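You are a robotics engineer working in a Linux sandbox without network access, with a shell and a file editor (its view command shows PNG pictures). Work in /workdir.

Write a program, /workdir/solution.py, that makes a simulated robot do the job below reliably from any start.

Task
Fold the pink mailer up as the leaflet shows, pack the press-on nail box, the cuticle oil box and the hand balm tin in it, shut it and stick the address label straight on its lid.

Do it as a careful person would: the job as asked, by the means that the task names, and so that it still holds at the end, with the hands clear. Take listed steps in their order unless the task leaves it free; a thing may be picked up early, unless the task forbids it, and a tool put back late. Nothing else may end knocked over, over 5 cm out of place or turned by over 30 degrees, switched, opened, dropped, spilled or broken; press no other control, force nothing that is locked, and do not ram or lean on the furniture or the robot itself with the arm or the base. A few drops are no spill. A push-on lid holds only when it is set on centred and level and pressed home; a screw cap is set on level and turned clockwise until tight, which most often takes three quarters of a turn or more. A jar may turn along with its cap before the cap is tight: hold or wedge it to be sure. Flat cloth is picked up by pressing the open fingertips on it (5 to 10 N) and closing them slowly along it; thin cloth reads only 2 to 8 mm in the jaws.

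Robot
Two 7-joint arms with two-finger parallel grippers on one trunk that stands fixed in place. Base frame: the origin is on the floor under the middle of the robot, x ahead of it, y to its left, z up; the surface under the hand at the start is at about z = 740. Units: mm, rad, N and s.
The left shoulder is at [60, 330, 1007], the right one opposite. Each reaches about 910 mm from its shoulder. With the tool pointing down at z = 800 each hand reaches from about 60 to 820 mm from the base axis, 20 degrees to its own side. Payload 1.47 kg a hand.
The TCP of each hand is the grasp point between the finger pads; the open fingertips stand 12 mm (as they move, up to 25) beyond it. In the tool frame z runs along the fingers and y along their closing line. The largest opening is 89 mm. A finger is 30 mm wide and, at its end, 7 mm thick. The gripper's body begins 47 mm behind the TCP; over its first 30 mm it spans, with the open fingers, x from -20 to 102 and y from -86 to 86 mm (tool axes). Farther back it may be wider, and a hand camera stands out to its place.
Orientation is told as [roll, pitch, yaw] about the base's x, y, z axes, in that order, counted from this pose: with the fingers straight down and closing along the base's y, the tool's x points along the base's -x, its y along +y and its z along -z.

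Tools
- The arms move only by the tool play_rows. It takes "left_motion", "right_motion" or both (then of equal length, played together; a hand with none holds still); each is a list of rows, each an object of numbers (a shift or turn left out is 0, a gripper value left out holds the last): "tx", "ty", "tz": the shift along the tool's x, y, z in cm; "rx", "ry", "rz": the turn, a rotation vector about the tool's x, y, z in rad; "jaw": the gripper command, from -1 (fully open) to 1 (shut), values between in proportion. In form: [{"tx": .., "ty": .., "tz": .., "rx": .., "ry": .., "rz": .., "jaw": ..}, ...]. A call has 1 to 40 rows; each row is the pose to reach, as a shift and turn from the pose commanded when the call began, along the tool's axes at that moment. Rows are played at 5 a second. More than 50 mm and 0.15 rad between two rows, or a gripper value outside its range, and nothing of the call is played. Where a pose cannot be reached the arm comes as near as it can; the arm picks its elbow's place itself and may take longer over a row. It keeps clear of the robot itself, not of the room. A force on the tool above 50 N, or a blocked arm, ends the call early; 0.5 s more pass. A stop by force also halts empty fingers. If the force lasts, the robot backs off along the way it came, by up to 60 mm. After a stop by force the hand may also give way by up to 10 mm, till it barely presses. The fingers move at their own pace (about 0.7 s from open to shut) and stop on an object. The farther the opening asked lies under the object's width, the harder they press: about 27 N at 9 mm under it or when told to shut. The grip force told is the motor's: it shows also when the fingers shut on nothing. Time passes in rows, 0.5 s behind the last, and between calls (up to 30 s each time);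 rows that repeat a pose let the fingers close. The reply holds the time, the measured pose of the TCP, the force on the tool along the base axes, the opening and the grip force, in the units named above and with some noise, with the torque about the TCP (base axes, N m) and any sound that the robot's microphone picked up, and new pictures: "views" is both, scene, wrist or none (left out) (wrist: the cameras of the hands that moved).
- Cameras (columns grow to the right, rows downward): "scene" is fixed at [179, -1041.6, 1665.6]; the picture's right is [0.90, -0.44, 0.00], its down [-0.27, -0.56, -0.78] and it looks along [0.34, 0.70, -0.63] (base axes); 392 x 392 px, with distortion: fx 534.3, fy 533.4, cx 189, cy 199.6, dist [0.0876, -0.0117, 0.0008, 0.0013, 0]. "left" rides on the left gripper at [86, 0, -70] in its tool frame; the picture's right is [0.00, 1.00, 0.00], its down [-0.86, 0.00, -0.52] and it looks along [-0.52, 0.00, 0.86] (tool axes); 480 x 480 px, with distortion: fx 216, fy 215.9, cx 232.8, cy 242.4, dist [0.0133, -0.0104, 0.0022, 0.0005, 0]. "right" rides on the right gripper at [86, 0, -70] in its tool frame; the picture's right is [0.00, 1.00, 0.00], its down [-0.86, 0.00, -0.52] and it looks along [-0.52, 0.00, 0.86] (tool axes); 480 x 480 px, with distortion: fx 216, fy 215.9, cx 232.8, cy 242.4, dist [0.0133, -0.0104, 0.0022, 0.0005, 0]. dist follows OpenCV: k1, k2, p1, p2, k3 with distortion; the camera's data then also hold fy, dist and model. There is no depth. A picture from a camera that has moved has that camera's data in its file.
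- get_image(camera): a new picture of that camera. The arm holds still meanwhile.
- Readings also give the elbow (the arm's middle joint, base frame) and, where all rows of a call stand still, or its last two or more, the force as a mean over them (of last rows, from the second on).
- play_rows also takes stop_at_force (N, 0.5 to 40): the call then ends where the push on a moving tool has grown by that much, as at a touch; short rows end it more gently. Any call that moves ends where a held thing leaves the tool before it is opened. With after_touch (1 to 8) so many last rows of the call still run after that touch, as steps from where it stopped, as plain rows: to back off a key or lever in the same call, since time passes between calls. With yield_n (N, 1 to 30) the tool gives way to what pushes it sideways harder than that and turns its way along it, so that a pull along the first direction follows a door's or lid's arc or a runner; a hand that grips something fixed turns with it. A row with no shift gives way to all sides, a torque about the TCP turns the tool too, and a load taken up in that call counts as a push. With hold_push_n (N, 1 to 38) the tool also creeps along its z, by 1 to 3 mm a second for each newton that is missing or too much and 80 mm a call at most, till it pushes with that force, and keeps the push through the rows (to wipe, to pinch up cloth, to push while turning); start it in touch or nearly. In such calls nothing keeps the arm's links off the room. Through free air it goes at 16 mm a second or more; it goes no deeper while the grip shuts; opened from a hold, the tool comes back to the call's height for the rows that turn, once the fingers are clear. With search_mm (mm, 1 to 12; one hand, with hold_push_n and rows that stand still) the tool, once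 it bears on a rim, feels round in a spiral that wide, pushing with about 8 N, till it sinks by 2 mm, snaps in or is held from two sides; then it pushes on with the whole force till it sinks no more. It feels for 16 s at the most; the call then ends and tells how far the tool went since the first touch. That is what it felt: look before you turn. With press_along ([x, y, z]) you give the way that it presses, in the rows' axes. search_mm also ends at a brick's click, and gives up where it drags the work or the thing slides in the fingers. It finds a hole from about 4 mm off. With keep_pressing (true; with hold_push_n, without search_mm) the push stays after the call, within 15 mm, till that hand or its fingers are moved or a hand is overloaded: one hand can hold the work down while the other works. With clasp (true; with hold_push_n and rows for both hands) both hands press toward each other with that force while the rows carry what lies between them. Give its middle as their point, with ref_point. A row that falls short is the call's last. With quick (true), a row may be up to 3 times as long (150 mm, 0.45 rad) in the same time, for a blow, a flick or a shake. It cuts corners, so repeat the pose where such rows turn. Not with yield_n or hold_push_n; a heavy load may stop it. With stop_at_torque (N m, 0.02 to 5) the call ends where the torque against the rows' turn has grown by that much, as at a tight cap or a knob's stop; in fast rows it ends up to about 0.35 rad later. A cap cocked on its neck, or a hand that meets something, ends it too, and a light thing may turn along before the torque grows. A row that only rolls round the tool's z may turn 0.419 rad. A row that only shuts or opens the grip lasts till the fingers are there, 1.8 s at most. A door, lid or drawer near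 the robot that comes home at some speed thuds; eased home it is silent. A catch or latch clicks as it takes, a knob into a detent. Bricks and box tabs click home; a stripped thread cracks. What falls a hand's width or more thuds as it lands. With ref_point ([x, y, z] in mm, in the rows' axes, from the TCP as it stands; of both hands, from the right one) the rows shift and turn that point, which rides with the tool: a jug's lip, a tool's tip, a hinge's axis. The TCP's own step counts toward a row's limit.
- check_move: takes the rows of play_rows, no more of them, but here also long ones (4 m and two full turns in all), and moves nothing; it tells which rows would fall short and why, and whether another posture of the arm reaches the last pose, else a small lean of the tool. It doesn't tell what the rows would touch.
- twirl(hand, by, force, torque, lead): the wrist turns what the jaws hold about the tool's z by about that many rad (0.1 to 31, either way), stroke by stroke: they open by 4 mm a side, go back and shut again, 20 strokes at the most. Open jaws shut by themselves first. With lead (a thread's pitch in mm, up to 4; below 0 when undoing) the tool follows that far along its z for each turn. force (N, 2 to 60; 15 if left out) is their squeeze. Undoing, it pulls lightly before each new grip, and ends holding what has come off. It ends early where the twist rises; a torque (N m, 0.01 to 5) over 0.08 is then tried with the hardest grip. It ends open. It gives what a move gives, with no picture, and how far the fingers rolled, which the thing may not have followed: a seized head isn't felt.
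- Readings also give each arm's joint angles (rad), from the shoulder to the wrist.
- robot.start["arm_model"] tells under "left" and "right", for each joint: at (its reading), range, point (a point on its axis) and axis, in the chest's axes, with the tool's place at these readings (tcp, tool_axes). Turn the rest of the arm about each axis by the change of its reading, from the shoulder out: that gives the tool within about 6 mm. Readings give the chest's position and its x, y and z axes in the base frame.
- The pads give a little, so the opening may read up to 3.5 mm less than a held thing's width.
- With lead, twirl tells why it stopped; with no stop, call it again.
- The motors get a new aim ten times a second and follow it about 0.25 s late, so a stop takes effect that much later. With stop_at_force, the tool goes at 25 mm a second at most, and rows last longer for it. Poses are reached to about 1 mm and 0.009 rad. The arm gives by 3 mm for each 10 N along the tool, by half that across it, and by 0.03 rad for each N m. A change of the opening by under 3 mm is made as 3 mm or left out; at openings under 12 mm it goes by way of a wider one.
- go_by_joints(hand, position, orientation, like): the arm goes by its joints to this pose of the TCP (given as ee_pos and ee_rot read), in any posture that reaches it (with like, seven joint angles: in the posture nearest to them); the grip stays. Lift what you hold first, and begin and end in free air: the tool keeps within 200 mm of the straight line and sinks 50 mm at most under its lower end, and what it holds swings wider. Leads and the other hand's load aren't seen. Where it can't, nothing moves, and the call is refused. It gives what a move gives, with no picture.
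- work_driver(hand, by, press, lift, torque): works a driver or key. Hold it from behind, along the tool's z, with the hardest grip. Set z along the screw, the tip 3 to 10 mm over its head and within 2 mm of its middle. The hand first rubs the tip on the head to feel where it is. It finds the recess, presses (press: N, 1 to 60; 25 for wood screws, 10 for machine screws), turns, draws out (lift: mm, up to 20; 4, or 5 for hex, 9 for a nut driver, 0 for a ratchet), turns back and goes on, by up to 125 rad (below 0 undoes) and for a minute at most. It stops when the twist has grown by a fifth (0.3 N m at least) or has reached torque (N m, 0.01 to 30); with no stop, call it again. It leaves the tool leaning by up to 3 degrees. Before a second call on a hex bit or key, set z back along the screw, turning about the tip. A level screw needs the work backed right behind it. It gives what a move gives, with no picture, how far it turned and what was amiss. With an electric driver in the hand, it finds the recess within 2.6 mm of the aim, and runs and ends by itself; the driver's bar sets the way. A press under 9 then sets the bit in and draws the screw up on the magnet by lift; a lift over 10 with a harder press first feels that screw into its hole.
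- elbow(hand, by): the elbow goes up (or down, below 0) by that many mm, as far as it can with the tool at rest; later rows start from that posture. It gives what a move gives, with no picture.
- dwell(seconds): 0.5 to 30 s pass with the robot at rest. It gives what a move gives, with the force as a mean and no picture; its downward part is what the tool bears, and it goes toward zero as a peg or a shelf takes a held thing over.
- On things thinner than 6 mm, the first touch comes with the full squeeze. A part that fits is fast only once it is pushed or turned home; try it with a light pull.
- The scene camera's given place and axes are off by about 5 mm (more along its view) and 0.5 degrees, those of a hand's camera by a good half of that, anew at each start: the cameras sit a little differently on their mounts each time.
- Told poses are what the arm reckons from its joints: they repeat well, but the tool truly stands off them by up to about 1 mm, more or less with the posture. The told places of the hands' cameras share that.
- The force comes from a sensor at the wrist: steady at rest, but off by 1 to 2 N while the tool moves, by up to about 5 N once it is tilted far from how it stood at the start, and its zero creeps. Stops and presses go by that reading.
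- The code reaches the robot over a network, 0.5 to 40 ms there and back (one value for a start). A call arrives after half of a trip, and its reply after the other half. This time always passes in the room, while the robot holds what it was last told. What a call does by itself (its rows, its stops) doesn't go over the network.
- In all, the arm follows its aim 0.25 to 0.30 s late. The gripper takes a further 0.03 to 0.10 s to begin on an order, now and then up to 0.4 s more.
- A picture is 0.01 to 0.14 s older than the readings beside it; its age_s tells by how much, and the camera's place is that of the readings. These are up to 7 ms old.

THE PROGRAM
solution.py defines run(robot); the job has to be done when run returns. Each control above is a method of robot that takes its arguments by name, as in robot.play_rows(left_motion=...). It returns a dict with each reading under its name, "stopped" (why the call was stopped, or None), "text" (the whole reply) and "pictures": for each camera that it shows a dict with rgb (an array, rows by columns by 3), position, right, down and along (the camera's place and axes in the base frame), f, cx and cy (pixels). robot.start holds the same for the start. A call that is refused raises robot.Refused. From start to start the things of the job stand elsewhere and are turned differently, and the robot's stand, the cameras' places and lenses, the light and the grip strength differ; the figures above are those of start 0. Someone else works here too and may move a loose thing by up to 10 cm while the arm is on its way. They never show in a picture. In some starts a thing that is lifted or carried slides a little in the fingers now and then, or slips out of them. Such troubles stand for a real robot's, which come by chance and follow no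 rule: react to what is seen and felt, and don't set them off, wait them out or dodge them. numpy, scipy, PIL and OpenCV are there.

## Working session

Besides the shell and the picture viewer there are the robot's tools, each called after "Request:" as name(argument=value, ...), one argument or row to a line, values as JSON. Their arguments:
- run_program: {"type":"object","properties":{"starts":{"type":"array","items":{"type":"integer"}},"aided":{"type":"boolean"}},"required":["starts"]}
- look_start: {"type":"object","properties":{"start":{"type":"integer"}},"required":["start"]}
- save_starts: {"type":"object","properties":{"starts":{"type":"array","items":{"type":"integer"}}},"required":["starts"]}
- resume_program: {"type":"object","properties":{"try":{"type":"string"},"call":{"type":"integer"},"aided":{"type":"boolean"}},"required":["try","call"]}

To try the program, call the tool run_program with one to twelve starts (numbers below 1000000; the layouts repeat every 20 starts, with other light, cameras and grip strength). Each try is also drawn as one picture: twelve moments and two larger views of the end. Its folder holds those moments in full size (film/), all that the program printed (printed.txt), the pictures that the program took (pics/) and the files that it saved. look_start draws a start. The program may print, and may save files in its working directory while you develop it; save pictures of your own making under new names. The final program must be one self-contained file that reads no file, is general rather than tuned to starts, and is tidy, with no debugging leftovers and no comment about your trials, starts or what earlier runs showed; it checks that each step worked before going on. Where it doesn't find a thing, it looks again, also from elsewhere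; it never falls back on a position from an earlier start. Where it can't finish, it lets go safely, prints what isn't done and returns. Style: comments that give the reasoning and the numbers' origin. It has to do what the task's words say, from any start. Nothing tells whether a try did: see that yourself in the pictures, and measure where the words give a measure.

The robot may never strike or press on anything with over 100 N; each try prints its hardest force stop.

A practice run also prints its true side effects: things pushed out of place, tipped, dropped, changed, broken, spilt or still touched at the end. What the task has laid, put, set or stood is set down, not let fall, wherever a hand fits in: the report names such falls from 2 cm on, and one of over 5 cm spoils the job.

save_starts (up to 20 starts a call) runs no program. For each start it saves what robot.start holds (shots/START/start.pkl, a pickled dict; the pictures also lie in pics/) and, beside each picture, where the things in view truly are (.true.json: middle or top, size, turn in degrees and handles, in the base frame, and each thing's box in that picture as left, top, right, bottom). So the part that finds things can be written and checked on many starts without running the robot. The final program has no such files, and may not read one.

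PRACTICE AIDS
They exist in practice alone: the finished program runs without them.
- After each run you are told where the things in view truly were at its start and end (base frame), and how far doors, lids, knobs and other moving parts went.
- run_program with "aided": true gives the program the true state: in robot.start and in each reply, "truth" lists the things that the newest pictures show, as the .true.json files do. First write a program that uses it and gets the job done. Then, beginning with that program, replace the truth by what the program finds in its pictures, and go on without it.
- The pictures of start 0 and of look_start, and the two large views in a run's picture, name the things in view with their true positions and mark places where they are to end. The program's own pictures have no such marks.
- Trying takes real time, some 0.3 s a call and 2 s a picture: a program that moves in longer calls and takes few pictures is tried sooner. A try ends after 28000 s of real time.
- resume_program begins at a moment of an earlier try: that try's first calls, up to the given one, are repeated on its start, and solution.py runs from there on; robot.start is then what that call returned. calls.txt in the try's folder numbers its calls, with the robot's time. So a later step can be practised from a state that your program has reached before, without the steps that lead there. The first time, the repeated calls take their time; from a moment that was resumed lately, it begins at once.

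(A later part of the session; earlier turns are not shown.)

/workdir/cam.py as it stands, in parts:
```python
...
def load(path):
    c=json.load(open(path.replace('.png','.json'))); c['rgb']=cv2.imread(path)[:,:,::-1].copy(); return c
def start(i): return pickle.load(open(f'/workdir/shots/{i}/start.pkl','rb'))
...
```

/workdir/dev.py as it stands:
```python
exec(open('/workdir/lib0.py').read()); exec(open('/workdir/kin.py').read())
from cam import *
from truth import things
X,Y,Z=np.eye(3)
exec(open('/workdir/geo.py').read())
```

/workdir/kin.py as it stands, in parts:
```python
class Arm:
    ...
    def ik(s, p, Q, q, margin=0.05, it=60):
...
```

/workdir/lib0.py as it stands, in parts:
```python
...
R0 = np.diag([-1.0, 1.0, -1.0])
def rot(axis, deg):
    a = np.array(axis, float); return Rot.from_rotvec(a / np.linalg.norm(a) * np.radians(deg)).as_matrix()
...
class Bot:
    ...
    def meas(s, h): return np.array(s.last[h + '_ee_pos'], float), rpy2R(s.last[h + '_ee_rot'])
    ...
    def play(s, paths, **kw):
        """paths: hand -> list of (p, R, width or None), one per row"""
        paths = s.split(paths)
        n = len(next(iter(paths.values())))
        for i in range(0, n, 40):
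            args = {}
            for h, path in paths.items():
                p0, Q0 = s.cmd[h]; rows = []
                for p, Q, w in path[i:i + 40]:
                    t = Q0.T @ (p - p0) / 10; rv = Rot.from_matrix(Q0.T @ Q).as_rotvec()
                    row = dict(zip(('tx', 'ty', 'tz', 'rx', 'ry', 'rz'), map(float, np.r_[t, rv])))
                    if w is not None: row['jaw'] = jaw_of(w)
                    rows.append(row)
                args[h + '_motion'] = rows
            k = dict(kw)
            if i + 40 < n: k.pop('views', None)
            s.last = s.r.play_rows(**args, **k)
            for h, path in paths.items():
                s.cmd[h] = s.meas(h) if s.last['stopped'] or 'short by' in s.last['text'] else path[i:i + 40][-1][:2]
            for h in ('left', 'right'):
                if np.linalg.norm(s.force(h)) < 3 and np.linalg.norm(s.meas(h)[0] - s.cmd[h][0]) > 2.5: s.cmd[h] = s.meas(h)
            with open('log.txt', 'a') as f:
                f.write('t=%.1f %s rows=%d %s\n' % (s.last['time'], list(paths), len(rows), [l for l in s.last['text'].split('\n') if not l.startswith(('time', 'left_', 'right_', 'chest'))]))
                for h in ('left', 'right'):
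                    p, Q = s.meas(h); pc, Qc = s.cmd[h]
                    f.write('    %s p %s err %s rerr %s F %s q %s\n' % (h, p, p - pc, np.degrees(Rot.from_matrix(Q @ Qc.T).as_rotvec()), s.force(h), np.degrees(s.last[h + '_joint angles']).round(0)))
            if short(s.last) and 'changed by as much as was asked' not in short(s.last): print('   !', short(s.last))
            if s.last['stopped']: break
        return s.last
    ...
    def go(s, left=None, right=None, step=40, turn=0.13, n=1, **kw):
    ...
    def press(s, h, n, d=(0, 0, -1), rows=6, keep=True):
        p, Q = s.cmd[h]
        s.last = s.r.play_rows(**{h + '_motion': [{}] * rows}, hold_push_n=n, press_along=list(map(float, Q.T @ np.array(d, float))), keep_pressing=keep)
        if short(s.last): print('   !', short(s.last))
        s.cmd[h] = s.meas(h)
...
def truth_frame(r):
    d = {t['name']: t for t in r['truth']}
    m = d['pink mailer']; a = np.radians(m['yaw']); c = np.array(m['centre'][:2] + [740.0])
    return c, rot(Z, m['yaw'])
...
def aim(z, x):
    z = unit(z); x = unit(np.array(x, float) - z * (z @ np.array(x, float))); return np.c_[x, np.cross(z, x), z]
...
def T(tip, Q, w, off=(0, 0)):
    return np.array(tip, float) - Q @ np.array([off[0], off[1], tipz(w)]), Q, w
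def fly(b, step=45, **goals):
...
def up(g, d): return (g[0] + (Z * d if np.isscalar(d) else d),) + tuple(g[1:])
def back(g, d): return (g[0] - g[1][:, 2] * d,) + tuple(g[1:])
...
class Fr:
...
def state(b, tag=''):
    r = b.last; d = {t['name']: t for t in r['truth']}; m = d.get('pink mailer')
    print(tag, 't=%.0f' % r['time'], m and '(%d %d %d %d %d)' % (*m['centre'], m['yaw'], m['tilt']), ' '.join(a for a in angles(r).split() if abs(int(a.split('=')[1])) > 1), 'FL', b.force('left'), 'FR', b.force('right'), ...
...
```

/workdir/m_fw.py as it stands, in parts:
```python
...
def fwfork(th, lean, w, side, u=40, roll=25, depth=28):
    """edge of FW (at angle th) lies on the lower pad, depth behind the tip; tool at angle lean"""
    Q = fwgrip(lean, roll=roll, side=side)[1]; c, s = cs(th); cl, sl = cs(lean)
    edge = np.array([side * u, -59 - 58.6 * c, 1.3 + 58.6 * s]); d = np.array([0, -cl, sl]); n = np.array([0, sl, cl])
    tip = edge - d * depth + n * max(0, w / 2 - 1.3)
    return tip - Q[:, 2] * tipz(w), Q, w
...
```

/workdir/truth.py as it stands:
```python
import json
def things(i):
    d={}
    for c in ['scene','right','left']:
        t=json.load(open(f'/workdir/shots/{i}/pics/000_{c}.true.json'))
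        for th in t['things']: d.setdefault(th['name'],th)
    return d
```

View /workdir/start0/pics/000_scene.png

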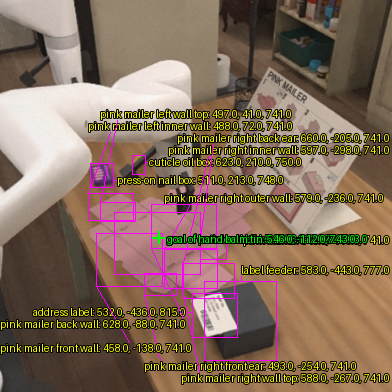

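```bash
cd /workdir && ls pics v runs/025_start0 runs/022_start0 | head -80; cat shots/0/pics/000_right.true.json | python3 -c "
import json,sys
t=json.load(sys.stdin)
print(t.keys())
for th in t['things']: print(th)
"; python3 - <<'E'
import cv2,numpy as np
a=cv2.imread('/workdir/shots/0/pics/000_right.png');b=cv2.imread('/workdir/shots/0/pics/000_left.png')
cv2.imwrite('/workdir/v/a.png',np.hstack([b,a]))
E
```

```text
pics:

runs/022_start0:
calls.txt
film
film.png
log.txt
pics
printed.txt
solution.py

runs/025_start0:
calls.txt
film
film.png
log.txt
pics
printed.txt
solution.py

v:
a.png
b.png
c.png
dict_keys(['time_s', 'things'])
{'name': 'pink mailer', 'centre': [543.0, -113.0, 741.0], 'size': [196.0, 118.0, 3.0], 'yaw': -74.0, 'tilt': 0, 'foot_top_z': [740.0, 743.0], 'box': [248, 118, 398, 234]}
{'name': 'press-on nail box', 'centre': [511.0, 213.0, 748.0], 'size': [85.0, 52.0, 17.0], 'yaw': -100.0, 'tilt': 0, 'foot_top_z': [740.0, 757.0]}
{'name': 'pink mailer inside', 'top': [546.0, -112.0, 743.0], 'size': [152.0, 91.0], 'yaw': -74.0}
{'name': 'cuticle oil box', 'centre': [623.0, 210.0, 750.0], 'size': [80.0, 26.0, 20.0], 'yaw': 48.0, 'tilt': 0, 'foot_top_z': [740.0, 760.0], 'box': [485, 218, 495, 241]}
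{'name': 'hand balm tin', 'centre': [696.0, 126.0, 749.0], 'size': [50.0, 50.0, 18.0], 'yaw': -86.0, 'tilt': 0, 'foot_top_z': [740.0, 758.0], 'box': [418, 256, 455, 282]}
{'name': 'address label', 'centre': [532.0, -436.0, 815.0], 'size': [96.0, 64.0, 0.0], 'yaw': -99.0, 'tilt': 0, 'foot_top_z': [815.0, 816.0], 'box': [15, 157, 115, 223]}
{'name': 'pink mailer right outer wall', 'centre': [579.0, -236.0, 741.0], 'moves': 'turns', 'axis': [-0.96, -0.28, 0.0], 'pivot': [570.0, -207.0, 741.0], 'now': -0.0, 'shut_open': [90.0, 0.0], 'box': [207, 164, 264, 242]}
{'name': 'pink mailer right front ear', 'centre': [493.0, -254.0, 741.0], 'handles': [[503.0, -273.0, 741.0]], 'moves': 'turns', 'axis': [-0.96, -0.28, 0.0], 'pivot': [484.0, -229.0, 741.0], 'now': -0.0, 'shut_open': [90.0, 0.0], 'box': [204, 118, 249, 171]}
{'name': 'pink mailer right wall top', 'centre': [588.0, -267.0, 741.0], 'moves': 'turns', 'axis': [-0.96, -0.28, 0.0], 'pivot': [587.0, -264.0, 741.0], 'now': 0.0, 'shut_open': [90.0, 0.0], 'box': [205, 178, 230, 242]}
{'name': 'pink mailer right inner wall', 'centre': [597.0, -298.0, 741.0], 'handles': [[603.0, -319.0, 741.0]], 'moves': 'turns', 'axis': [-0.96, -0.28, 0.0], 'pivot': [589.0, -270.0, 741.0], 'now': 0.0, 'shut_open': [90.0, 0.0], 'box': [170, 179, 227, 248]}
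{'name': 'pink mailer right back ear', 'centre': [660.0, -205.0, 741.0], 'handles': [[662.0, -226.0, 741.0]], 'moves': 'turns', 'axis': [-0.96, -0.28, 0.0], 'pivot': [655.0, -179.0, 741.0], 'now': 0.0, 'shut_open': [90.0, 0.0], 'box': [236, 235, 273, 263]}
{'name': 'pink mailer front wall', 'centre': [458.0, -138.0, 741.0], 'moves': 'turns', 'axis': [-0.28, 0.96, 0.0], 'pivot': [486.0, -130.0, 741.0], 'now': 0.0, 'shut_open': [90.0, 0.0], 'box': [238, 64, 400, 163]}
{'name': 'label feeder', 'centre': [583.0, -443.0, 777.0], 'size': [120.0, 118.0, 75.0], 'yaw': -99.0, 'tilt': 0, 'foot_top_z': [740.0, 815.0], 'box': [18, 178, 147, 270]}
{'name': 'pink mailer back wall', 'centre': [628.0, -88.0, 741.0], 'moves': 'turns', 'axis': [0.28, -0.96, 0.0], 'pivot': [599.0, -96.0, 741.0], 'now': -0.0, 'shut_open': [90.0, 0.0], 'box': [266, 204, 388, 261]}
{'name': 'pink mailer left inner wall', 'centre': [488.0, 72.0, 741.0], 'handles': [[482.0, 93.0, 741.0]], 'moves': 'turns', 'axis': [0.96, 0.28, 0.0], 'pivot': [496.0, 44.0, 741.0], 'now': 0.0, 'shut_open': [90.0, 0.0], 'box': [435, 95, 495, 191]}
{'name': 'pink mailer left wall top', 'centre': [497.0, 41.0, 741.0], 'moves': 'turns', 'axis': [0.96, 0.28, 0.0], 'pivot': [498.0, 38.0, 741.0], 'now': 0.0, 'shut_open': [90.0, 0.0], 'box': [431, 106, 453, 191]}
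```

View /workdir/v/a.png

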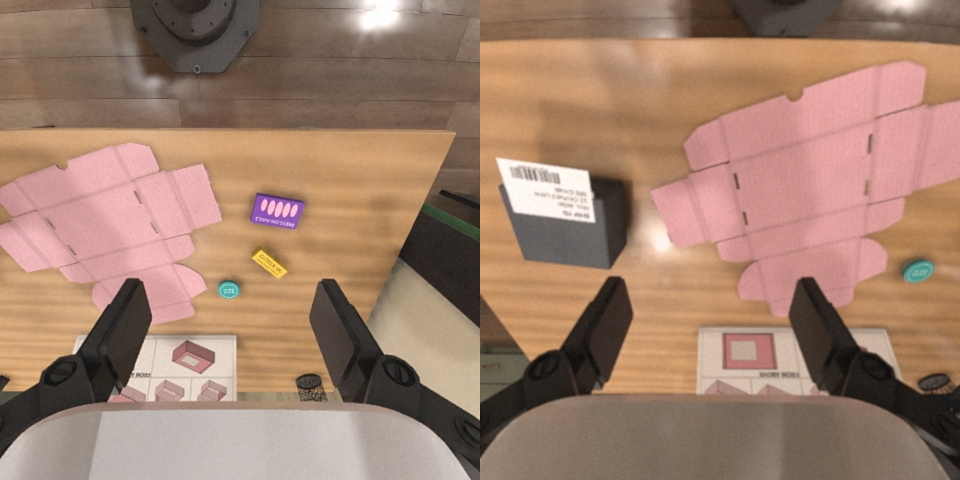

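```bash
cd /workdir && cat > /tmp/a.py <<'E'
exec(open('/workdir/dev.py').read()); exec(open('/workdir/m_fw.py').read())
S=start(0); arms={h:Arm(S,h) for h in('left','right')}
print(np.degrees(arms['right'].lim).round(0).tolist()); print(arms['right'].pt, arms['right'].tcp)
def about(g,axis,pt,deg):
    R=rot(axis,deg); pt=np.array(pt,float); return pt+R@(g[0]-pt),R@g[1],g[2]
M=rot(Z,-90)
for E in(330,380,430):
  for ym in(-200,-100,0,90):
    F=Fr([E+65,ym,740],M); out=[]
    for roll in (25,40):
      for fw in (0,-20):
        q=np.array(S['right_joint angles']); q[6]=-2.5;ok=[]
        best=None
        for be in range(40,146,5):
            f=fw*np.clip((be-90)/50,0,1)
            g=F(about(fwfork(f,f,0,1,roll=roll),-X,(0,59,1.3),be))
            q1,o=arms['right'].ik(g[0],g[1],q)
            if not o:
                for k in range(15):
                    q1,o=arms['right'].ik(g[0],g[1],arms['right'].lim[:,0]+np.random.rand(7)*np.diff(arms['right'].lim)[:,0])
                    if o: break
            if o: q=q1; best=be
            else: break
        out.append((roll,fw,best))
    print(E,ym,out)
E
python3 /tmp/a.py
```

```text
[[-175.0, 175.0], [-116.0, 118.0], [-175.0, 175.0], [-3.0, 181.0], [-175.0, 175.0], [-95.0, 178.0], [-175.0, 175.0]]
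[[  59.8 -329.8 1007.1]
 [  59.8 -329.8 1007.1]
 [ 103.1 -445.2 1272.9]
 [ 152.1 -426.4 1273.1]
 [ 470.6 -283.8 1234.1]
 [ 470.6 -283.8 1234.1]
 [ 536.7 -245.9 1137.1]] [ 536.6 -245.7  987.3]
330 -200 [(25, 0, 140), (25, -20, 145), (40, 0, 145), (40, -20, 145)]
330 -100 [(25, 0, 140), (25, -20, 145), (40, 0, 145), (40, -20, 145)]
330 0 [(25, 0, 135), (25, -20, 145), (40, 0, 145), (40, -20, 145)]
330 90 [(25, 0, 130), (25, -20, 145), (40, 0, 140), (40, -20, 145)]
380 -200 [(25, 0, 130), (25, -20, 145), (40, 0, 135), (40, -20, 145)]
380 -100 [(25, 0, 130), (25, -20, 145), (40, 0, 135), (40, -20, 145)]
380 0 [(25, 0, 125), (25, -20, 140), (40, 0, 135), (40, -20, 145)]
380 90 [(25, 0, 120), (25, -20, 135), (40, 0, 130), (40, -20, 145)]
430 -200 [(25, 0, 120), (25, -20, 135), (40, 0, 125), (40, -20, 140)]
430 -100 [(25, 0, 120), (25, -20, 135), (40, 0, 125), (40, -20, 140)]
430 0 [(25, 0, 120), (25, -20, 130), (40, 0, 125), (40, -20, 140)]
430 90 [(25, 0, 115), (25, -20, 125), (40, 0, 120), (40, -20, 135)]
```

```bash
cd /workdir && cat >> m_fw.py <<'E'
def about(g, axis, pt, deg):
    R = rot(axis, deg); pt = np.array(pt, float); return pt + R @ (g[0] - pt), R @ g[1], g[2]
def drag(b, xc, yc):
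    for k in range(3):
        F = Fr(*truth_frame(b.last)); yaw = np.degrees(np.arctan2(F.M[1, 0], F.M[0, 0]))
        if np.hypot(F.c[0] - xc, F.c[1] - yc) < 8 and abs(yaw + 90) < 3: break
        g = F(T([0, 50, 5], aim(-Z, -Y), 70))
        fly(b, right=up(g, 40)); b.go(right=g); b.press('right', 15, keep=False)
        p, Q = b.cmd['right']; R = rot(Z, (-90 - yaw) * 1.2); tgt = np.array([xc, yc, 740]) + R @ (p - F.c); tgt = p + (tgt - p) * 1.07; tgt[2] = p[2]
        b.go(right=(tgt, R @ Q), step=8, hold_push_n=15); b.cmd['right'] = b.meas('right')
        g = up(b.cmd['right'], 30)
        b.go(right=g); b.go(right=g, views='scene'); state(b, 'dragged')
    return Fr(*truth_frame(b.last))
E
cat > m_exp.py <<'E'
def run(robot):
    b = Bot(robot); s = -1; work, hold = 'left', 'right'
    fly(b, left=(np.array([450, 250, 950.]), rot(Z, 200) @ R0, 0))
    F = drag(b, 420, truth_frame(b.last)[0][1])
    Qh = aim([0.45, -0.4, -1], Y)
    G = lambda be, lean=None, w=0, fw=0, dz=0: up(F(about(fwfork(fw, fw if lean is None else lean - be, w, -s, roll=35), -X, (0, 59, 1.3), be)), dz)
    fly(b, **{hold: up(G(90, 90, 34), 0)})
    fly(b, **{work: up(F(T([60 * s, 90, 3], Qh, 0)), 40), hold: up(back(G(0, 40, 34), 50), 60)})
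    b.go(**{work: F(T([60 * s, 90, 12], Qh, 0)), hold: up(back(G(0, 40, 34), 50), -4)}); b.press(work, 20)
    b.go(**{hold: up(G(0, 40, 34), -4)}); state(b, 'before')
    b.play({hold: [G(t, 40, 34) for t in range(0, 41, 4)]}, views='scene'); state(b, 'carried')
    b.play({hold: [G(40, 40, w) for w in (26, 18, 10, 0, 0, 0)]}, views='both'); state(b, 'gripped')
    b.play({hold: [G(t) for t in range(45, 71, 5)]}, views='scene'); state(b, 'up')
    b.play({hold: [G(t) for t in range(75, 101, 5)]}, views='scene'); state(b, 'up')
    b.go(**{work: back(b.cmd[work], 40)}); b.go(**{work: up(b.cmd[work], np.array([30, 200, 60]))}, views='scene'); state(b, 'B off')
    for t in range(110, 151, 10):
        b.play({hold: [G(k, fw=-20 * (k - 100) / 45, dz=-1.5) for k in (t - 5, t, t)]}, views='scene'); state(b, str(t))
    for t in range(130, -1, -26):
        b.play({hold: [G(k, fw=-20 * max(0, k - 100) / 45 + max(0, 70 - k), dz=0) for k in (t + 15, t + 10, t + 5, t, t)]}, views='scene'); state(b, str(t))
    b.play({hold: [G(0, fw=k, dz=-1) for k in (75, 80, 85, 90, 90)]}, views='both'); state(b, 'fw')
E
cat lib0.py m_fw.py m_exp.py > solution.py
```

```text
(no output)
```

Request:
run_program(
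  starts=[0],
  aided=true,
)

```text
start 0: the program ran to its end; ended at 72 s after 42 calls; force stops 0; side effects: none; picture: runs/026_start0/film.png
truly, at the start (base frame, mm): pink mailer middle [543.0, -113.0, 741.0], turned -74.0 degrees; press-on nail box middle [511.0, 213.0, 748.0], turned -100.0 degrees; pink mailer inside top [546.0, -112.0, 743.0], turned -74.0 degrees; cuticle oil box middle [623.0, 210.0, 750.0], turned 48.0 degrees; hand balm tin middle [696.0, 126.0, 749.0], turned -86.0 degrees; address label middle [532.0, -436.0, 815.0], turned -99.0 degrees; pink mailer right outer wall middle [579.0, -236.0, 741.0], turned to -0.0 degrees (shut 90.0, open 0.0); pink mailer right front ear middle [493.0, -254.0, 741.0], turned to -0.0 degrees (shut 90.0, open 0.0); pink mailer right wall top middle [588.0, -267.0, 741.0], turned to 0.0 degrees (shut 90.0, open 0.0); pink mailer right inner wall middle [597.0, -298.0, 741.0], turned to 0.0 degrees (shut 90.0, open 0.0); pink mailer right back ear middle [660.0, -205.0, 741.0], turned to 0.0 degrees (shut 90.0, open 0.0); pink mailer front wall middle [458.0, -138.0, 741.0], turned to 0.0 degrees (shut 90.0, open 0.0); label feeder middle [583.0, -443.0, 777.0], turned -99.0 degrees; pink mailer back wall middle [628.0, -88.0, 741.0], turned to -0.0 degrees (shut 90.0, open 0.0); pink mailer left inner wall middle [488.0, 72.0, 741.0], turned to 0.0 degrees (shut 90.0, open 0.0); pink mailer left wall top middle [497.0, 41.0, 741.0], turned to 0.0 degrees (shut 90.0, open 0.0)
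truly, at the end (base frame, mm): pink mailer middle [425.0, -114.0, 742.0], turned -87.0 degrees; press-on nail box middle [511.0, 213.0, 748.0], turned -100.0 degrees; pink mailer inside top [429.0, -114.0, 743.0], turned -87.0 degrees; cuticle oil box middle [623.0, 210.0, 750.0], turned 48.0 degrees; hand balm tin middle [696.0, 126.0, 749.0], turned -86.0 degrees; address label middle [532.0, -436.0, 815.0], turned -99.0 degrees; pink mailer front wall middle [338.0, -118.0, 733.0], turned to -16.3 degrees (shut 90.0, open 0.0); pink mailer right front ear middle [344.0, -239.0, 734.0], turned to 0.1 degrees (shut 90.0, open 0.0); pink mailer right outer wall middle [431.0, -242.0, 742.0], turned to -0.0 degrees (shut 90.0, open 0.0); pink mailer right wall top middle [432.0, -275.0, 742.0], turned to 0.0 degrees (shut 90.0, open 0.0); pink mailer right inner wall middle [434.0, -307.0, 742.0], turned to 0.0 degrees (shut 90.0, open 0.0); pink mailer back wall middle [514.0, -110.0, 742.0], turned to -0.0 degrees (shut 90.0, open 0.0); pink mailer right back ear middle [517.0, -231.0, 742.0], turned to 0.0 degrees (shut 90.0, open 0.0); pink mailer left front ear middle [333.0, 3.0, 734.0], turned to 0.1 degrees (shut 90.0, open 0.0); pink mailer left outer wall middle [419.0, 14.0, 742.0], turned to 0.0 degrees (shut 90.0, open 0.0); pink mailer left back ear middle [507.0, 11.0, 742.0], turned to 0.1 degrees (shut 90.0, open 0.0)
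truly, parts that move: pink mailer right outer wall turns from 90 (shut) to 0 (open) degrees: -0 at the start, -0 to -0 on the way, -0 at the end; pink mailer right front ear turns from 90 (shut) to 0 (open) degrees: -0 at the start, -0 to 0.1 on the way, 0.1 at the end; pink mailer right wall top turns from 90 (shut) to 0 (open) degrees: 0 at the start, 0 to 0 on the way, 0 at the end; pink mailer right inner wall turns from 90 (shut) to 0 (open) degrees: 0 at the start, 0 to 0 on the way, 0 at the end; pink mailer right back ear turns from 90 (shut) to 0 (open) degrees: 0 at the start, 0 to 0 on the way, 0 at the end; pink mailer front wall turns from 90 (shut) to 0 (open) degrees: 0 at the start, -38.7 to 0 on the way, -16.3 at the end; pink mailer back wall turns from 90 (shut) to 0 (open) degrees: -0 at the start, -0 to -0 on the way, -0 at the end; pink mailer left inner wall turns from 90 (shut) to 0 (open) degrees: 0 at the start, 0 to 0 on the way, -0 at the end
row 7 (row 7: the arm would meet the robot's body; short by 19.0 mm and 0.07 rad)
   ! right hand out of reach, approached as far as the arm can: row 3 (row 3: the arm would meet the robot's body; short by 20.0 mm and 0.035 rad)
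before t=44 (425 -117 742 -88 0) FW=-39 FL [-2.2  3.5 18.3] FR [-3.  -2.4  2.9] w 0.0 34.4
carried t=48 (425 -117 742 -88 0) FW=-16 FL [-3.8  5.  20.8] FR [ 0.4 -0.5  0.1] w 0.0 33.9
gripped t=50 (425 -117 742 -88 0) FW=-16 FL [-3.8  4.9 20.8] FR [ 0.4 -0.4  0. ] w 0.0 0.0
up t=51 (425 -117 742 -88 0)  FL [-1.   2.2 17.7] FR [ 0.4 -0.4 -0.1] w 0.0 0.0
up t=54 (425 -117 742 -88 0)  FL [-2.6  4.1 20.2] FR [ 0.2 -0.4  0.2] w 0.0 0.0
B off t=57 (425 -114 742 -87 0)  FL [ 0.5  0.5 -0.6] FR [ 0.2 -0.4  0. ] w 0.0 0.0
110 t=58 (425 -114 742 -87 0)  FL [ 0.5  0.6 -0.6] FR [ 0.  -0.9  0.1] w 0.0 0.0
   ! right hand out of reach, approached as far as the arm can: row 2 (row 2: joint 6 at its end (1 is at the shoulder); short by 6.0 mm and 0.017 rad)
120 t=60 (425 -114 742 -87 0)  FL [ 0.9  1.1 -0.5] FR [0.1 1.  0.1] w 0.0 0.0
   ! right hand out of reach, approached as far as the arm can: row 1 (row 1: joint 6 at its end (1 is at the shoulder); short by 19.0 mm and 0.07 rad)
130 t=60 (425 -114 742 -87 0)  FL [ 0.8  0.8 -0.5] FR [ 0.3 -0.5  0.3] w 0.0 0.0
   ! right hand out of reach, approached as far as the arm can: row 1 (row 1: joint 6 at its end (1 is at the shoulder); short by 22.0 mm and 0.087 rad)
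140 t=61 (425 -114 742 -87 0)  FL [ 0.5  0.8 -0.6] FR [ 0.3 -0.5  0.2] w 0.0 0.0
   ! right hand out of reach, approached as far as the arm can: row 1 (row 1: joint 6 at its end (1 is at the shoulder); short by 34.0 mm and 0.14 rad)
150 t=62 (425 -114 742 -87 0)  FL [ 0.8  0.7 -0.5] FR [ 0.3 -0.5  0.2] w 0.0 0.0
   ! right hand out of reach, approached as far as the arm can: row 1 (row 1: joint 6 at its end (1 is at the shoulder); short by 34.0 mm and 0.14 rad)
130 t=62 (425 -114 742 -87 0)  FL [ 0.7  0.7 -0.7] FR [ 0.2 -0.5  0.2] w 0.0 0.0
104 t=64 (425 -114 742 -87 0)  FL [ 0.8  0.7 -0.6] FR [ 0.3 -0.6  0. ] w 0.0 0.0
78 t=66 (425 -114 742 -87 0) FW=-16 FL [ 0.6  0.7 -0.7] FR [ 0.4 -0.3  0.2] w 0.0 0.0
52 t=67 (425 -114 742 -87 0) FW=-16 FL [ 0.8  0.5 -0.3] FR [ 0.4 -0.3  0.2] w 0.0 0.0
26 t=69 (425 -114 742 -87 0) FW=-16 FL [ 0.7  0.6 -0.5] FR [ 0.2 -0.3 -0.1] w 0.0 0.0
0 t=70 (425 -114 742 -87 0) FW=-16 FL [ 0.8  0.5 -0.6] FR [ 0.5 -0.4  0.2] w 0.0 0.0
fw t=72 (425 -114 742 -87 0) FW=-16 FL [ 0.8  0.8 -0.7] FR [ 0.4 -0.5  0.1] w 0.0 0.0
```

```bash
cd /workdir && grep -E "right p" runs/026_start0/log.txt | cut -c1-200 | sed -n '8,30p' | sed 's/err.*F/F/' ; grep -E "^t=" runs/026_start0/log.txt | cut -c1-420 | sed -n '14,16p;24,26p'
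```

```text
    right p [ 480.3 -116.4  763.8] F [-0.2 -0.4  0. ] q [ -30.   38.   58.  125.  -48.   44. -125.]
    right p [ 473.8 -113.3  760.8] F [ 3.8 -2.  12.6] q [ -29.   36.   56.  126.  -48.   42. -118.]
    right p [ 468.8 -113.9  783.4] F [ 0.6 -0.1 -0.4] q [ -32.   34.   61.  127.  -44.   44. -120.]
    right p [ 473.2 -113.1  790.8] F [ 0.3 -0.3  0. ] q [ -32.   33.   62.  126.  -43.   45. -121.]
    right p [ 473.2 -112.9  803.7] F [-0.1  0.1 -0.4] q [ -35.   32.   65.  126.  -42.   47. -126.]
    right p [ 473.5 -112.1  764.2] F [ 0.   0.3 -0.1] q [ -29.   37.   58.  126.  -47.   43. -122.]
    right p [ 473.8 -112.9  760.9] F [ 3.1 -1.4 11.5] q [ -28.   36.   56.  126.  -47.   42. -119.]
    right p [ 469.4 -113.9  783.9] F [ 0.5 -0.1  0. ] q [ -32.   33.   61.  127.  -43.   44. -121.]
    right p [ 473.8 -112.9  790.5] F [ 0.1 -0.2  0.2] q [ -32.   33.   61.  126.  -43.   45. -122.]
    right p [ 499.6 -166.2  910.5] F [ 0.2 -0.2 -0.2] q [-38.   5.  45. 128.  41.  54.  68.]
    right p [ 336.3 -197.2  850.1] F [ 0.2 -0.2  0.1] q [ 50. -38. -36. 175. 116.  10. -27.]
    right p [ 303.7 -203.8  788.4] F [ 0.3 -0.3  0. ] q [ 68. -37. -83. 177. 138.  22. -88.]
    right p [ 322.2 -175.9  744.2] F [-3.  -2.4  2.9] q [ 114.  -30. -122.  171.  143.   45.  -93.]
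    right p [ 364.5 -172.9  861.4] F [ 0.4 -0.5  0.1] q [ 69. -39. -63. 167. 156.  13. -87.]
    right p [ 354.6 -173.   849.5] F [ 0.4 -0.4  0. ] q [ 68. -39. -64. 169. 155.  15. -87.]
    right p [ 426.2 -169.4  899.5] F [ 0.4 -0.4 -0.1] q [106. -44. -82. 131. 152. -29. -63.]
    right p [ 511.9 -165.1  908.9] F [ 0.2 -0.4  0.2] q [ 146.  -65. -102.   79.  151.  -71.  -57.]
    right p [ 513.1 -165.8  907.8] F [ 0.4 -0.4  0. ] q [ 146.  -65. -102.   79.  151.  -71.  -57.]
    right p [ 513.  -165.9  907.9] F [ 0.2 -0.4  0. ] q [ 146.  -65. -102.   79.  151.  -71.  -57.]
    right p [ 537.5 -164.1  899.7] F [ 0.  -0.9  0.1] q [ 156.  -72. -104.   60.  150.  -82.  -58.]
    right p [ 555.5 -162.3  892.1] F [0.1 1.  0.1] q [ 171.  -80. -104.   32.  147.  -96.  -63.]
    right p [ 556.2 -163.1  892.6] F [ 0.3 -0.5  0.3] q [ 171.  -80. -104.   32.  147.  -96.  -63.]
    right p [ 556.1 -163.   892.6] F [ 0.3 -0.5  0.2] q [ 171.  -80. -104.   32.  147.  -96.  -63.]
t=25.5 ['right'] rows=1 ["right joints allow a turn about the tool's z of: [6.283, -1.222]"]
t=26.3 ['right'] rows=1 ["right joints allow a turn about the tool's z of: [5.76, -1.047]", 'stopped in row 1 (right hand): the held thing left the tool; the commanded pose is now the measured one']
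t=27.1 ['right'] rows=1 ["right joints allow a turn about the tool's z of: [5.76, -1.047]"]
t=53.9 ['right'] rows=6 ["right joints allow a turn about the tool's z of: [4.363, -2.443]"]
t=54.9 ['left'] rows=2 ["left joints allow a turn about the tool's z of: [4.014, -3.142]"]
t=57.4 ['left'] rows=6 ["left joints allow a turn about the tool's z of: [3.84, -3.316]"]
```

View /workdir/runs/026_start0/film.png

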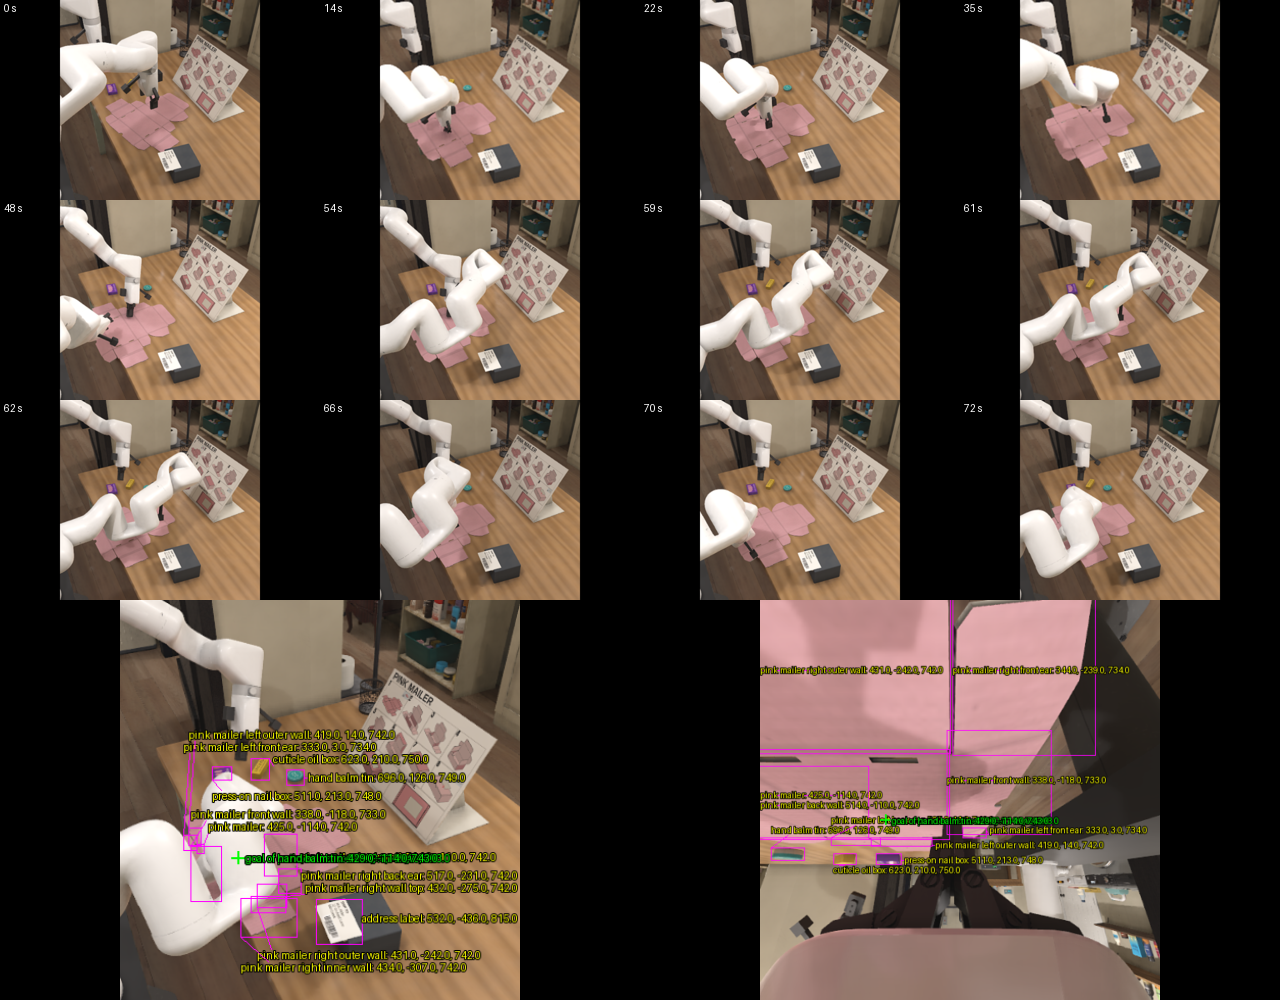

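```bash
cd /workdir && head -c 900 runs/026_start0/calls.txt; echo; ls runs/026_start0 runs/026_start0/pics | head -20; grep -E "left p" runs/022_start0/log.txt | sed 's/err.*F/F/' | cut -c1-130 | sed -n '1,60p' | uniq -f 8 | head -40
```

```text
1 5.8 s play_rows
2 7.5 s play_rows
3 8.4 s play_rows
4 10.1 s play_rows
5 14.0 s play_rows
6 14.8 s play_rows
7 15.6 s play_rows
8 16.5 s play_rows
9 17.4 s play_rows
10 19.1 s play_rows
11 20.1 s play_rows
12 20.8 s play_rows
13 21.6 s play_rows
14 22.3 s play_rows
15 23.1 s play_rows
16 24.8 s play_rows
17 25.5 s play_rows
18 26.3 s play_rows
19 27.1 s play_rows
20 34.6 s play_rows
21 38.8 s play_rows
22 41.7 s play_rows
23 43.4 s play_rows
24 44.3 s play_rows
25 47.8 s play_rows
26 49.6 s play_rows
27 51.4 s play_rows
28 53.9 s play_rows
29 54.9 s play_rows
30 57.4 s play_rows
31 58.5 s play_rows
32 59.5 s play_rows
33 60.2 s play_rows
34 60.9 s play_rows
35 61.7 s play_rows
36 62.4 s play_rows
37 64.0 s play_rows
38 65.7 s play_rows
39 67.3 s play_rows
40 68.8 s play_rows
41 70.3 s play_rows
42 71.9 s play_rows

runs/026_start0:
calls.txt
film
film.png
log.txt
pics
printed.txt
solution.py

runs/026_start0/pics:
000_left.json
000_left.png
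000_right.json
000_right.png
000_scene.json
000_scene.png
009_scene.json
009_scene.png
016_scene.json
016_scene.png
    left p [429.8 250.1 949.9] F [-0.2  0.   0.1] q [ 14. -17.  -2. 137.  -0.  59. 103.]
    left p [429.8 250.1 950. ] F [-0.1 -0.2  0. ] q [ 14. -17.  -2. 137.  -1.  59. 103.]
    left p [429.7 250.1 950. ] F [0.  0.  0.1] q [ 14. -17.  -2. 137.  -1.  59. 103.]
    left p [429.8 250.1 950. ] F [ 0.  -0.3  0. ] q [ 14. -17.  -2. 137.  -1.  59. 103.]
    left p [429.7 250.  950. ] F [-0.2 -0.2  0. ] q [ 14. -17.  -2. 137.  -1.  59. 103.]
    left p [449.1 -47.9 806.7] F [ 0.3 -0.4 -0.4] q [ 27.  21.  15. 126.  38.  19. 102.]
    left p [449.  -47.7 772.5] F [ 0.1 -0.4 -0.2] q [ 26.  26.  17. 126.  41.  14.  98.]
    left p [450.6 -48.5 770.8] F [-5.3  4.6 19.1] q [ 26.  26.  17. 125.  41.  14.  98.]
    left p [453.5 -50.  771. ] F [-0.4  1.  18.5] q [ 26.  27.  18. 125.  42.  13.  97.]
    left p [453.7 -50.2 770.9] F [-0.3  1.2 20.4] q [ 25.  27.  18. 125.  42.  13.  97.]
    left p [453.6 -50.3 771. ] F [ 0.1  0.7 20.1] q [ 25.  27.  18. 125.  42.  13.  97.]
    left p [449.5 -47.5 858.1] F [ 0.4 -0.5 -0.1] q [ 29.  14.  12. 126.  34.  26. 108.]
    left p [449.7 -47.6 857.7] F [ 0.3 -0.6 -0.3] q [ 29.  14.  12. 126.  34.  26. 108.]
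    left p [449.7 -47.6 857.7] F [ 0.3 -0.5 -0.3] q [ 29.  14.  12. 126.  34.  26. 108.]
    left p [449.8 -47.6 857.6] F [ 0.3 -0.4 -0.4] q [ 29.  14.  12. 126.  34.  26. 108.]
    left p [378.5  -3.8 859.6] F [ 0.2 -0.1  0. ] q [ 41.   7.   6. 128.  -1.  46. 143.]
    left p [373.7 -10.  789.9] F [ 0.3 -0.2  0. ] q [ 41.  16.   6. 130.  -3.  35. 145.]
    left p [419.9   1.4 790.4] F [ 0.4 -0.2  0.2] q [ 39.  19.   4. 124.  -2.  36. 140.]
    left p [419.    1.7 860. ] F [ 0.2  0.  -0.1] q [ 38.  11.   4. 122.  -1.  47. 139.]
    left p [353.5  87.9 819.6] F [ 0.2 -0.6  0. ] q [ -74.   59.   81.  156.  -76.   24. -103.]
    left p [353.7  83.8 766.6] F [ 0.5 -0.8 -0.1] q [-63.  59.  66. 152. -92.  17. -93.]
    left p [422.3  91.7 766.3] F [-2.1  1.2  0.1] q [ -62.   65.   68.  142.  -77.   23. -110.]
    left p [423.2  91.7 767.1] F [-0.4  0.9 -0.3] q [ -62.   64.   68.  142.  -77.   22. -109.]
    left p [430.1  75.3 810.4] F [-0.3 -0.3 -1.5] q [ -67.   71.   72.  144.  -72.   20. -116.]
    left p [434.5  37.3 837.6] F [ 0.   0.4 -0.5] q [ -60.   68.   76.  141.  -70.   20. -109.]
    left p [437.2  10.1 835.5] F [ 0.4 -0.1  0.4] q [ -55.   71.   71.  138.  -75.   12. -108.]
    left p [439.7 -10.5 822.5] F [0.  2.  1.3] q [ -49.   71.   67.  135.  -81.    8. -101.]
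    left p [440.9 -28.2 813.8] F [0.4 1.5 1.8] q [-40.  61.  72. 130. -73.  23. -95.]
    left p [442.  -35.9 802.9] F [ 0.1 -2.4  2.3] q [-30.  56.  73. 123. -65.  39. -94.]
    left p [442.1 -34.9 793.4] F [-0.2 -1.1  1.5] q [-21.  53.  70. 116. -60.  51. -94.]
    left p [442.1 -34.1 791.9] F [-1.7 -0.4  9.1] q [-18.  52.  69. 114. -59.  56. -94.]
    left p [442.3 -34.5 792.2] F [-1.  -3.7 13.9] q [-16.  52.  68. 112. -58.  58. -94.]
    left p [442.2 -34.4 792.2] F [-1.2 -2.8 14. ] q [-16.  52.  68. 112. -58.  58. -94.]
    left p [441.4 -30.7 785.5] F [ 0.1 -3.2  4.6] q [-15.  52.  67. 112. -58.  59. -94.]
    left p [441.2 -27.6 862.3] F [ 0.2  0.4 -0.5] q [-20.  46.  76. 110. -50.  66. -98.]
    left p [441.2 -28.3 862.2] F [0.3 0.2 0. ] q [-19.  46.  76. 110. -50.  66. -98.]
```

```bash
cd /workdir && python3 - <<'E'
s=open('lib0.py').read()
s=s.replace("""            s.last = s.r.play_rows(**args, **k)
""","""            q0 = {h: s.last[h + '_joint angles'] for h in paths}
            s.last = s.r.play_rows(**args, **k)
            with open('paths.pkl', 'ab') as f: pickle.dump({h: (q0[h], s.cmd[h], paths[h][i:i + 40], s.last[h + '_joint angles'], bool(s.last['stopped'])) for h in paths}, f)
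""")
open('lib0.py','w').write(s)
s=open('m_fw.py').read()
s=s[:s.index('def drag')]+'''def drag(b, h, xc, yc):
    for k in range(2):
        F = Fr(*truth_frame(b.last)); yaw = np.degrees(np.arctan2(F.M[1, 0], F.M[0, 0]))
        if np.hypot(F.c[0] - xc, F.c[1] - yc) < 8 and abs(yaw + 90) < 4: break
        g = F(T([0, 30, 5], aim(-Z, X if h == 'right' else -X), 70))
        fly(b, **{h: up(g, 40)}); b.go(**{h: g}); b.press(h, 15, keep=False)
        p, Q = b.cmd[h]; R = rot(Z, (-90 - yaw) * 1.3); tgt = np.array([xc, yc, 740]) + R @ (p - F.c); tgt = p + (tgt - p) * 1.07; tgt[2] = p[2]
        b.go(**{h: (tgt, R @ Q)}, step=8, hold_push_n=15); b.cmd[h] = b.meas(h)
        g = up(b.cmd[h], 30)
        b.go(**{h: g}); b.go(**{h: g}, views='scene'); state(b, 'dragged')
    return Fr(*truth_frame(b.last))
'''
open('m_fw.py','w').write(s)
E
cat > m_exp.py <<'E'
def run(robot):
    b = Bot(robot); s = 1; B, A = 'right', 'left'; E = 381
    Qp = lambda sd: aim([-0.4 * sd, -0.35, -1], sd * X)
    fly(b, left=(np.array([480, 250, 950.]), rot(Z, 270) @ R0, 89))
    F = drag(b, B, E + 90, truth_frame(b.last)[0][1])
    G = lambda th, lean=None, w=0, d=26: F(fwfork(th, th if lean is None else lean, w, -s, roll=20, depth=d))
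    fly(b, **{B: up(F(T([60 * s, 20, 3], Qp(s), 0)), 40), A: up(G(0, 60, 89, 18), 60)})
    b.go(**{B: F(T([60 * s, 20, 12], Qp(s), 0))}); b.press(B, 20)
    b.go(**{A: back(up(G(0, 60, 89, 18), -8), 35)}); b.go(**{A: up(G(0, 60, 89, 18), -8)}); state(b, 'before')
    b.play({A: [G(t, 60, 89, 18 + t / 8) for t in range(0, 61, 5)]}, views='scene'); state(b, 'carried')
    b.play({A: [G(60, 60, w) for w in (80, 70, 60, 50, 40, 30, 22, 15, 8, 0, 0, 0)]}, views='both'); state(b, 'gripped')
    b.play({A: [G(t) for t in range(65, 91, 5)]}); state(b, 'up')
    b.go(**{B: up(b.cmd[B], 40)}, views='scene'); state(b, 'B up')
    F1 = Fr(*truth_frame(b.last)); g0 = b.cmd[A]
    # grip pose in the mailer frame, FW upright
    gm = (F1.M.T @ (g0[0] - F1.c), F1.M.T @ g0[1], 0)
    F = Fr([400, F1.c[1], 740], rot(Z, -90))
    H = lambda be, fw, dz=0: up(F(about(about(gm, -X, (0, -59, 1.3), fw - 90), -X, (0, 59, 1.3), be)), dz)
    b.go(**{A: H(0, 90, 1), B: up(F(T([60 * s, 90, 3], Qp(s), 0)), 40)}, step=20, views='scene'); state(b, 'shifted')
    b.go(**{B: F(T([60 * s, 90, 12], Qp(s), 0))}); b.press(B, 20); state(b, 'pressed')
    b.play({A: [H(t, 90 - t) for t in range(5, 51, 5)]}, views='scene'); state(b, '50')
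    b.play({A: [H(t, 90 - t) for t in range(55, 101, 5)]}, views='scene'); state(b, '100')
    b.go(**{B: back(b.cmd[B], 30)}); b.go(**{B: up(b.cmd[B], np.array([0, -150 * s, 100]))}, views='scene'); state(b, 'B off')
    fw = lambda t: -10 - 15 * (t - 100) / 45
    for t in range(115, 146, 15):
        b.play({A: [H(k, fw(k), -1.5) for k in (t - 10, t - 5, t, t)]}, views='scene'); state(b, str(t))
    b.play({A: [H(k, fw(k), (145 - k) / 6) for k in range(140, 99, -5)]}, views='scene'); state(b, '100')
    b.play({A: [H(k, -10, 8) for k in range(95, 69, -5)]}, views='scene'); state(b, '70')
    b.play({A: [H(k, 90 - k * 100 / 70, k / 9) for k in range(65, -1, -5)]}, views='both'); state(b, 'down')
E
cat lib0.py m_fw.py m_exp.py > solution.py
```

```text
(no output)
```

Request:
run_program(
  starts=[0],
  aided=true,
)

```text
start 0: the program ran to its end; ended at 71 s after 35 calls; force stops 0; side effects: nail mailer front is still touched; picture: runs/027_start0/film.png
truly, at the start (base frame, mm): pink mailer middle [543.0, -113.0, 741.0], turned -74.0 degrees; press-on nail box middle [511.0, 213.0, 748.0], turned -100.0 degrees; pink mailer inside top [546.0, -112.0, 743.0], turned -74.0 degrees; cuticle oil box middle [623.0, 210.0, 750.0], turned 48.0 degrees; hand balm tin middle [696.0, 126.0, 749.0], turned -86.0 degrees; address label middle [532.0, -436.0, 815.0], turned -99.0 degrees; pink mailer right outer wall middle [579.0, -236.0, 741.0], turned to -0.0 degrees (shut 90.0, open 0.0); pink mailer right front ear middle [493.0, -254.0, 741.0], turned to -0.0 degrees (shut 90.0, open 0.0); pink mailer right wall top middle [588.0, -267.0, 741.0], turned to 0.0 degrees (shut 90.0, open 0.0); pink mailer right inner wall middle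 [597.0, -298.0, 741.0], turned to 0.0 degrees (shut 90.0, open 0.0); pink mailer right back ear middle [660.0, -205.0, 741.0], turned to 0.0 degrees (shut 90.0, open 0.0); pink mailer front wall middle [458.0, -138.0, 741.0], turned to 0.0 degrees (shut 90.0, open 0.0); label feeder middle [583.0, -443.0, 777.0], turned -99.0 degrees; pink mailer back wall middle [628.0, -88.0, 741.0], turned to -0.0 degrees (shut 90.0, open 0.0); pink mailer left inner wall middle [488.0, 72.0, 741.0], turned to 0.0 degrees (shut 90.0, open 0.0); pink mailer left wall top middle [497.0, 41.0, 741.0], turned to 0.0 degrees (shut 90.0, open 0.0)
truly, at the end (base frame, mm): pink mailer middle [391.0, -108.0, 743.0], turned -89.0 degrees; press-on nail box middle [511.0, 213.0, 748.0], turned -100.0 degrees; pink mailer inside top [395.0, -108.0, 745.0], turned -89.0 degrees; cuticle oil box middle [623.0, 210.0, 750.0], turned 48.0 degrees; hand balm tin middle [696.0, 126.0, 749.0], turned -86.0 degrees; address label middle [532.0, -436.0, 815.0], turned -99.0 degrees; pink mailer front wall middle [332.0, -109.0, 765.0], turned to 95.8 degrees (shut 90.0, open 0.0); pink mailer left front ear middle [330.0, 12.0, 763.0], turned to 0.0 degrees (shut 90.0, open 0.0); pink mailer left outer wall middle [389.0, 20.0, 743.0], turned to 0.6 degrees (shut 90.0, open 0.0); pink mailer right lid wing middle [500.0, -215.0, 858.0], turned to 0.4 degrees (shut 90.0, open 0.0); pink mailer back wall middle [462.0, -107.0, 778.0], turned to 58.3 degrees (shut 90.0, open 0.0); pink mailer left wall top middle [388.0, 53.0, 743.0], turned to 0.0 degrees (shut 90.0, open 0.0); pink mailer left back ear middle [459.0, 14.0, 776.0], turned to 0.2 degrees (shut 90.0, open 0.0); pink mailer right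 back ear middle [463.0, -228.0, 776.0], turned to 0.1 degrees (shut 90.0, open 0.0); pink mailer right front ear middle [333.0, -230.0, 764.0], turned to -1.4 degrees (shut 90.0, open 0.0); label feeder middle [583.0, -443.0, 777.0], turned -99.0 degrees
truly, parts that move: pink mailer right outer wall turns from 90 (shut) to 0 (open) degrees: -0 at the start, -2.1 to 1 on the way, -1 at the end; pink mailer right front ear turns from 90 (shut) to 0 (open) degrees: -0 at the start, -1.4 to -0 on the way, -1.4 at the end; pink mailer right wall top turns from 90 (shut) to 0 (open) degrees: 0 at the start, 0 to 0 on the way, 0 at the end; pink mailer right inner wall turns from 90 (shut) to 0 (open) degrees: 0 at the start, 0 to 0 on the way, 0 at the end; pink mailer right back ear turns from 90 (shut) to 0 (open) degrees: 0 at the start, 0 to 0.6 on the way, 0.1 at the end; pink mailer front wall turns from 90 (shut) to 0 (open) degrees: 0 at the start, -21.2 to 95.8 on the way, 95.8 at the end; pink mailer back wall turns from 90 (shut) to 0 (open) degrees: -0 at the start, -3.2 to 110 on the way, 58.3 at the end; pink mailer left inner wall turns from 90 (shut) to 0 (open) degrees: 0 at the start, 0 to 0 on the way, 0 at the end
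   ! stopped in row 1 (right hand): the held thing left the tool; the commanded pose is now the measured one
dragged t=21 (486 -118 741 -86 0)  FL [ 0.2 -0.3 -0.1] FR [ 0.1 -0.1  0.2] w 88.8 70.1
   ! stopped in row 1 (right hand): the held thing left the tool; the commanded pose is now the measured one
dragged t=28 (479 -115 741 -88 0)  FL [ 0.2  0.  -0.1] FR [ 0.4 -0.2  0.2] w 88.8 70.1
before t=36 (479 -115 741 -88 0)  FL [-0.4 -1.4  0.7] FR [-5.8 -1.3 20.1] w 88.8 0.0
carried t=39 (489 -114 741 -91 0) FW=45 FL [-6.4  0.4  0.1] FR [ 2.  -0.4 18.4] w 89.3 0.0
gripped t=42 (490 -114 741 -92 0) FW=52 FL [ 1.9 -2.4  6.5] FR [ 0.9 -0.3 20.7] w 6.1 0.0
up t=44 (490 -114 741 -92 0) FW=82 FL [ 4.1 -1.9 11.6] FR [ 2.2  0.4 18.5] w 5.6 0.0
B up t=45 (488 -111 741 -89 0) FW=85 FL [ 1.4 -0.9 13.5] FR [ 0.3 -0.4  0.4] w 4.0 0.0
shifted t=47 (395 -107 742 -89 3) FW=91 FL [1.7 0.4 4.8] FR [ 0.4 -0.4  0.2] w 3.2 0.0
pressed t=50 (395 -107 741 -89 0) FW=88 FL [-0.5  2.8 11.6] FR [-7.4 -2.3 20. ] w 3.2 0.0
50 t=52 (413 -106 784 -90 45) BW=44 FW=46 FL [-2.3  1.7 -1.1] FR [-6.7 -1.8 20. ] w 2.9 0.0
100 t=55 (461 -106 800 -90 94) BW=94 FL [-5.9  7.3 12.2] FR [-2.  -1.  18.2] w 4.0 0.0
B off t=57 (464 -109 800 -90 95) BW=95 FW=-4 FL [-1.1  0.2  9.1] FR [ 0.3 -0.3 -0.2] w 3.2 0.0
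115 t=58 (480 -109 797 -90 110) BW=110 FW=-10 FL [ 2.2 -1.5 10.5] FR [ 0.3 -0.5  0.1] w 3.2 0.0
130 t=60 (491 -109 789 -89 128) FW=-18 FL [3.1 0.5 6.1] FR [ 0.2 -0.5  0.3] w 3.2 0.0
145 t=61 (500 -108 782 -89 142) FW=-21 LOW=-2 L=4 ROW=-2 FL [ 3.6  1.7 10.3] FR [ 0.2 -0.2  0.2] w 3.2 0.0
100 t=64 (467 -108 801 -89 92) BW=92 FW=-2 FL [ 0.2 -0.5  0.9] FR [ 0.3 -0.5 -0.2] w 3.2 0.0
70 t=67 (440 -107 797 -89 64) FW=-4 FL [-0.3 -1.4  0.7] FR [ 0.1 -0.5  0.1] w 2.9 0.0
down t=71 (391 -108 743 -89 7) BW=58 FW=96 FL [ 0.5 -0.5  4.2] FR [ 0.3 -0.6 -0.1] w 3.2 0.0
```

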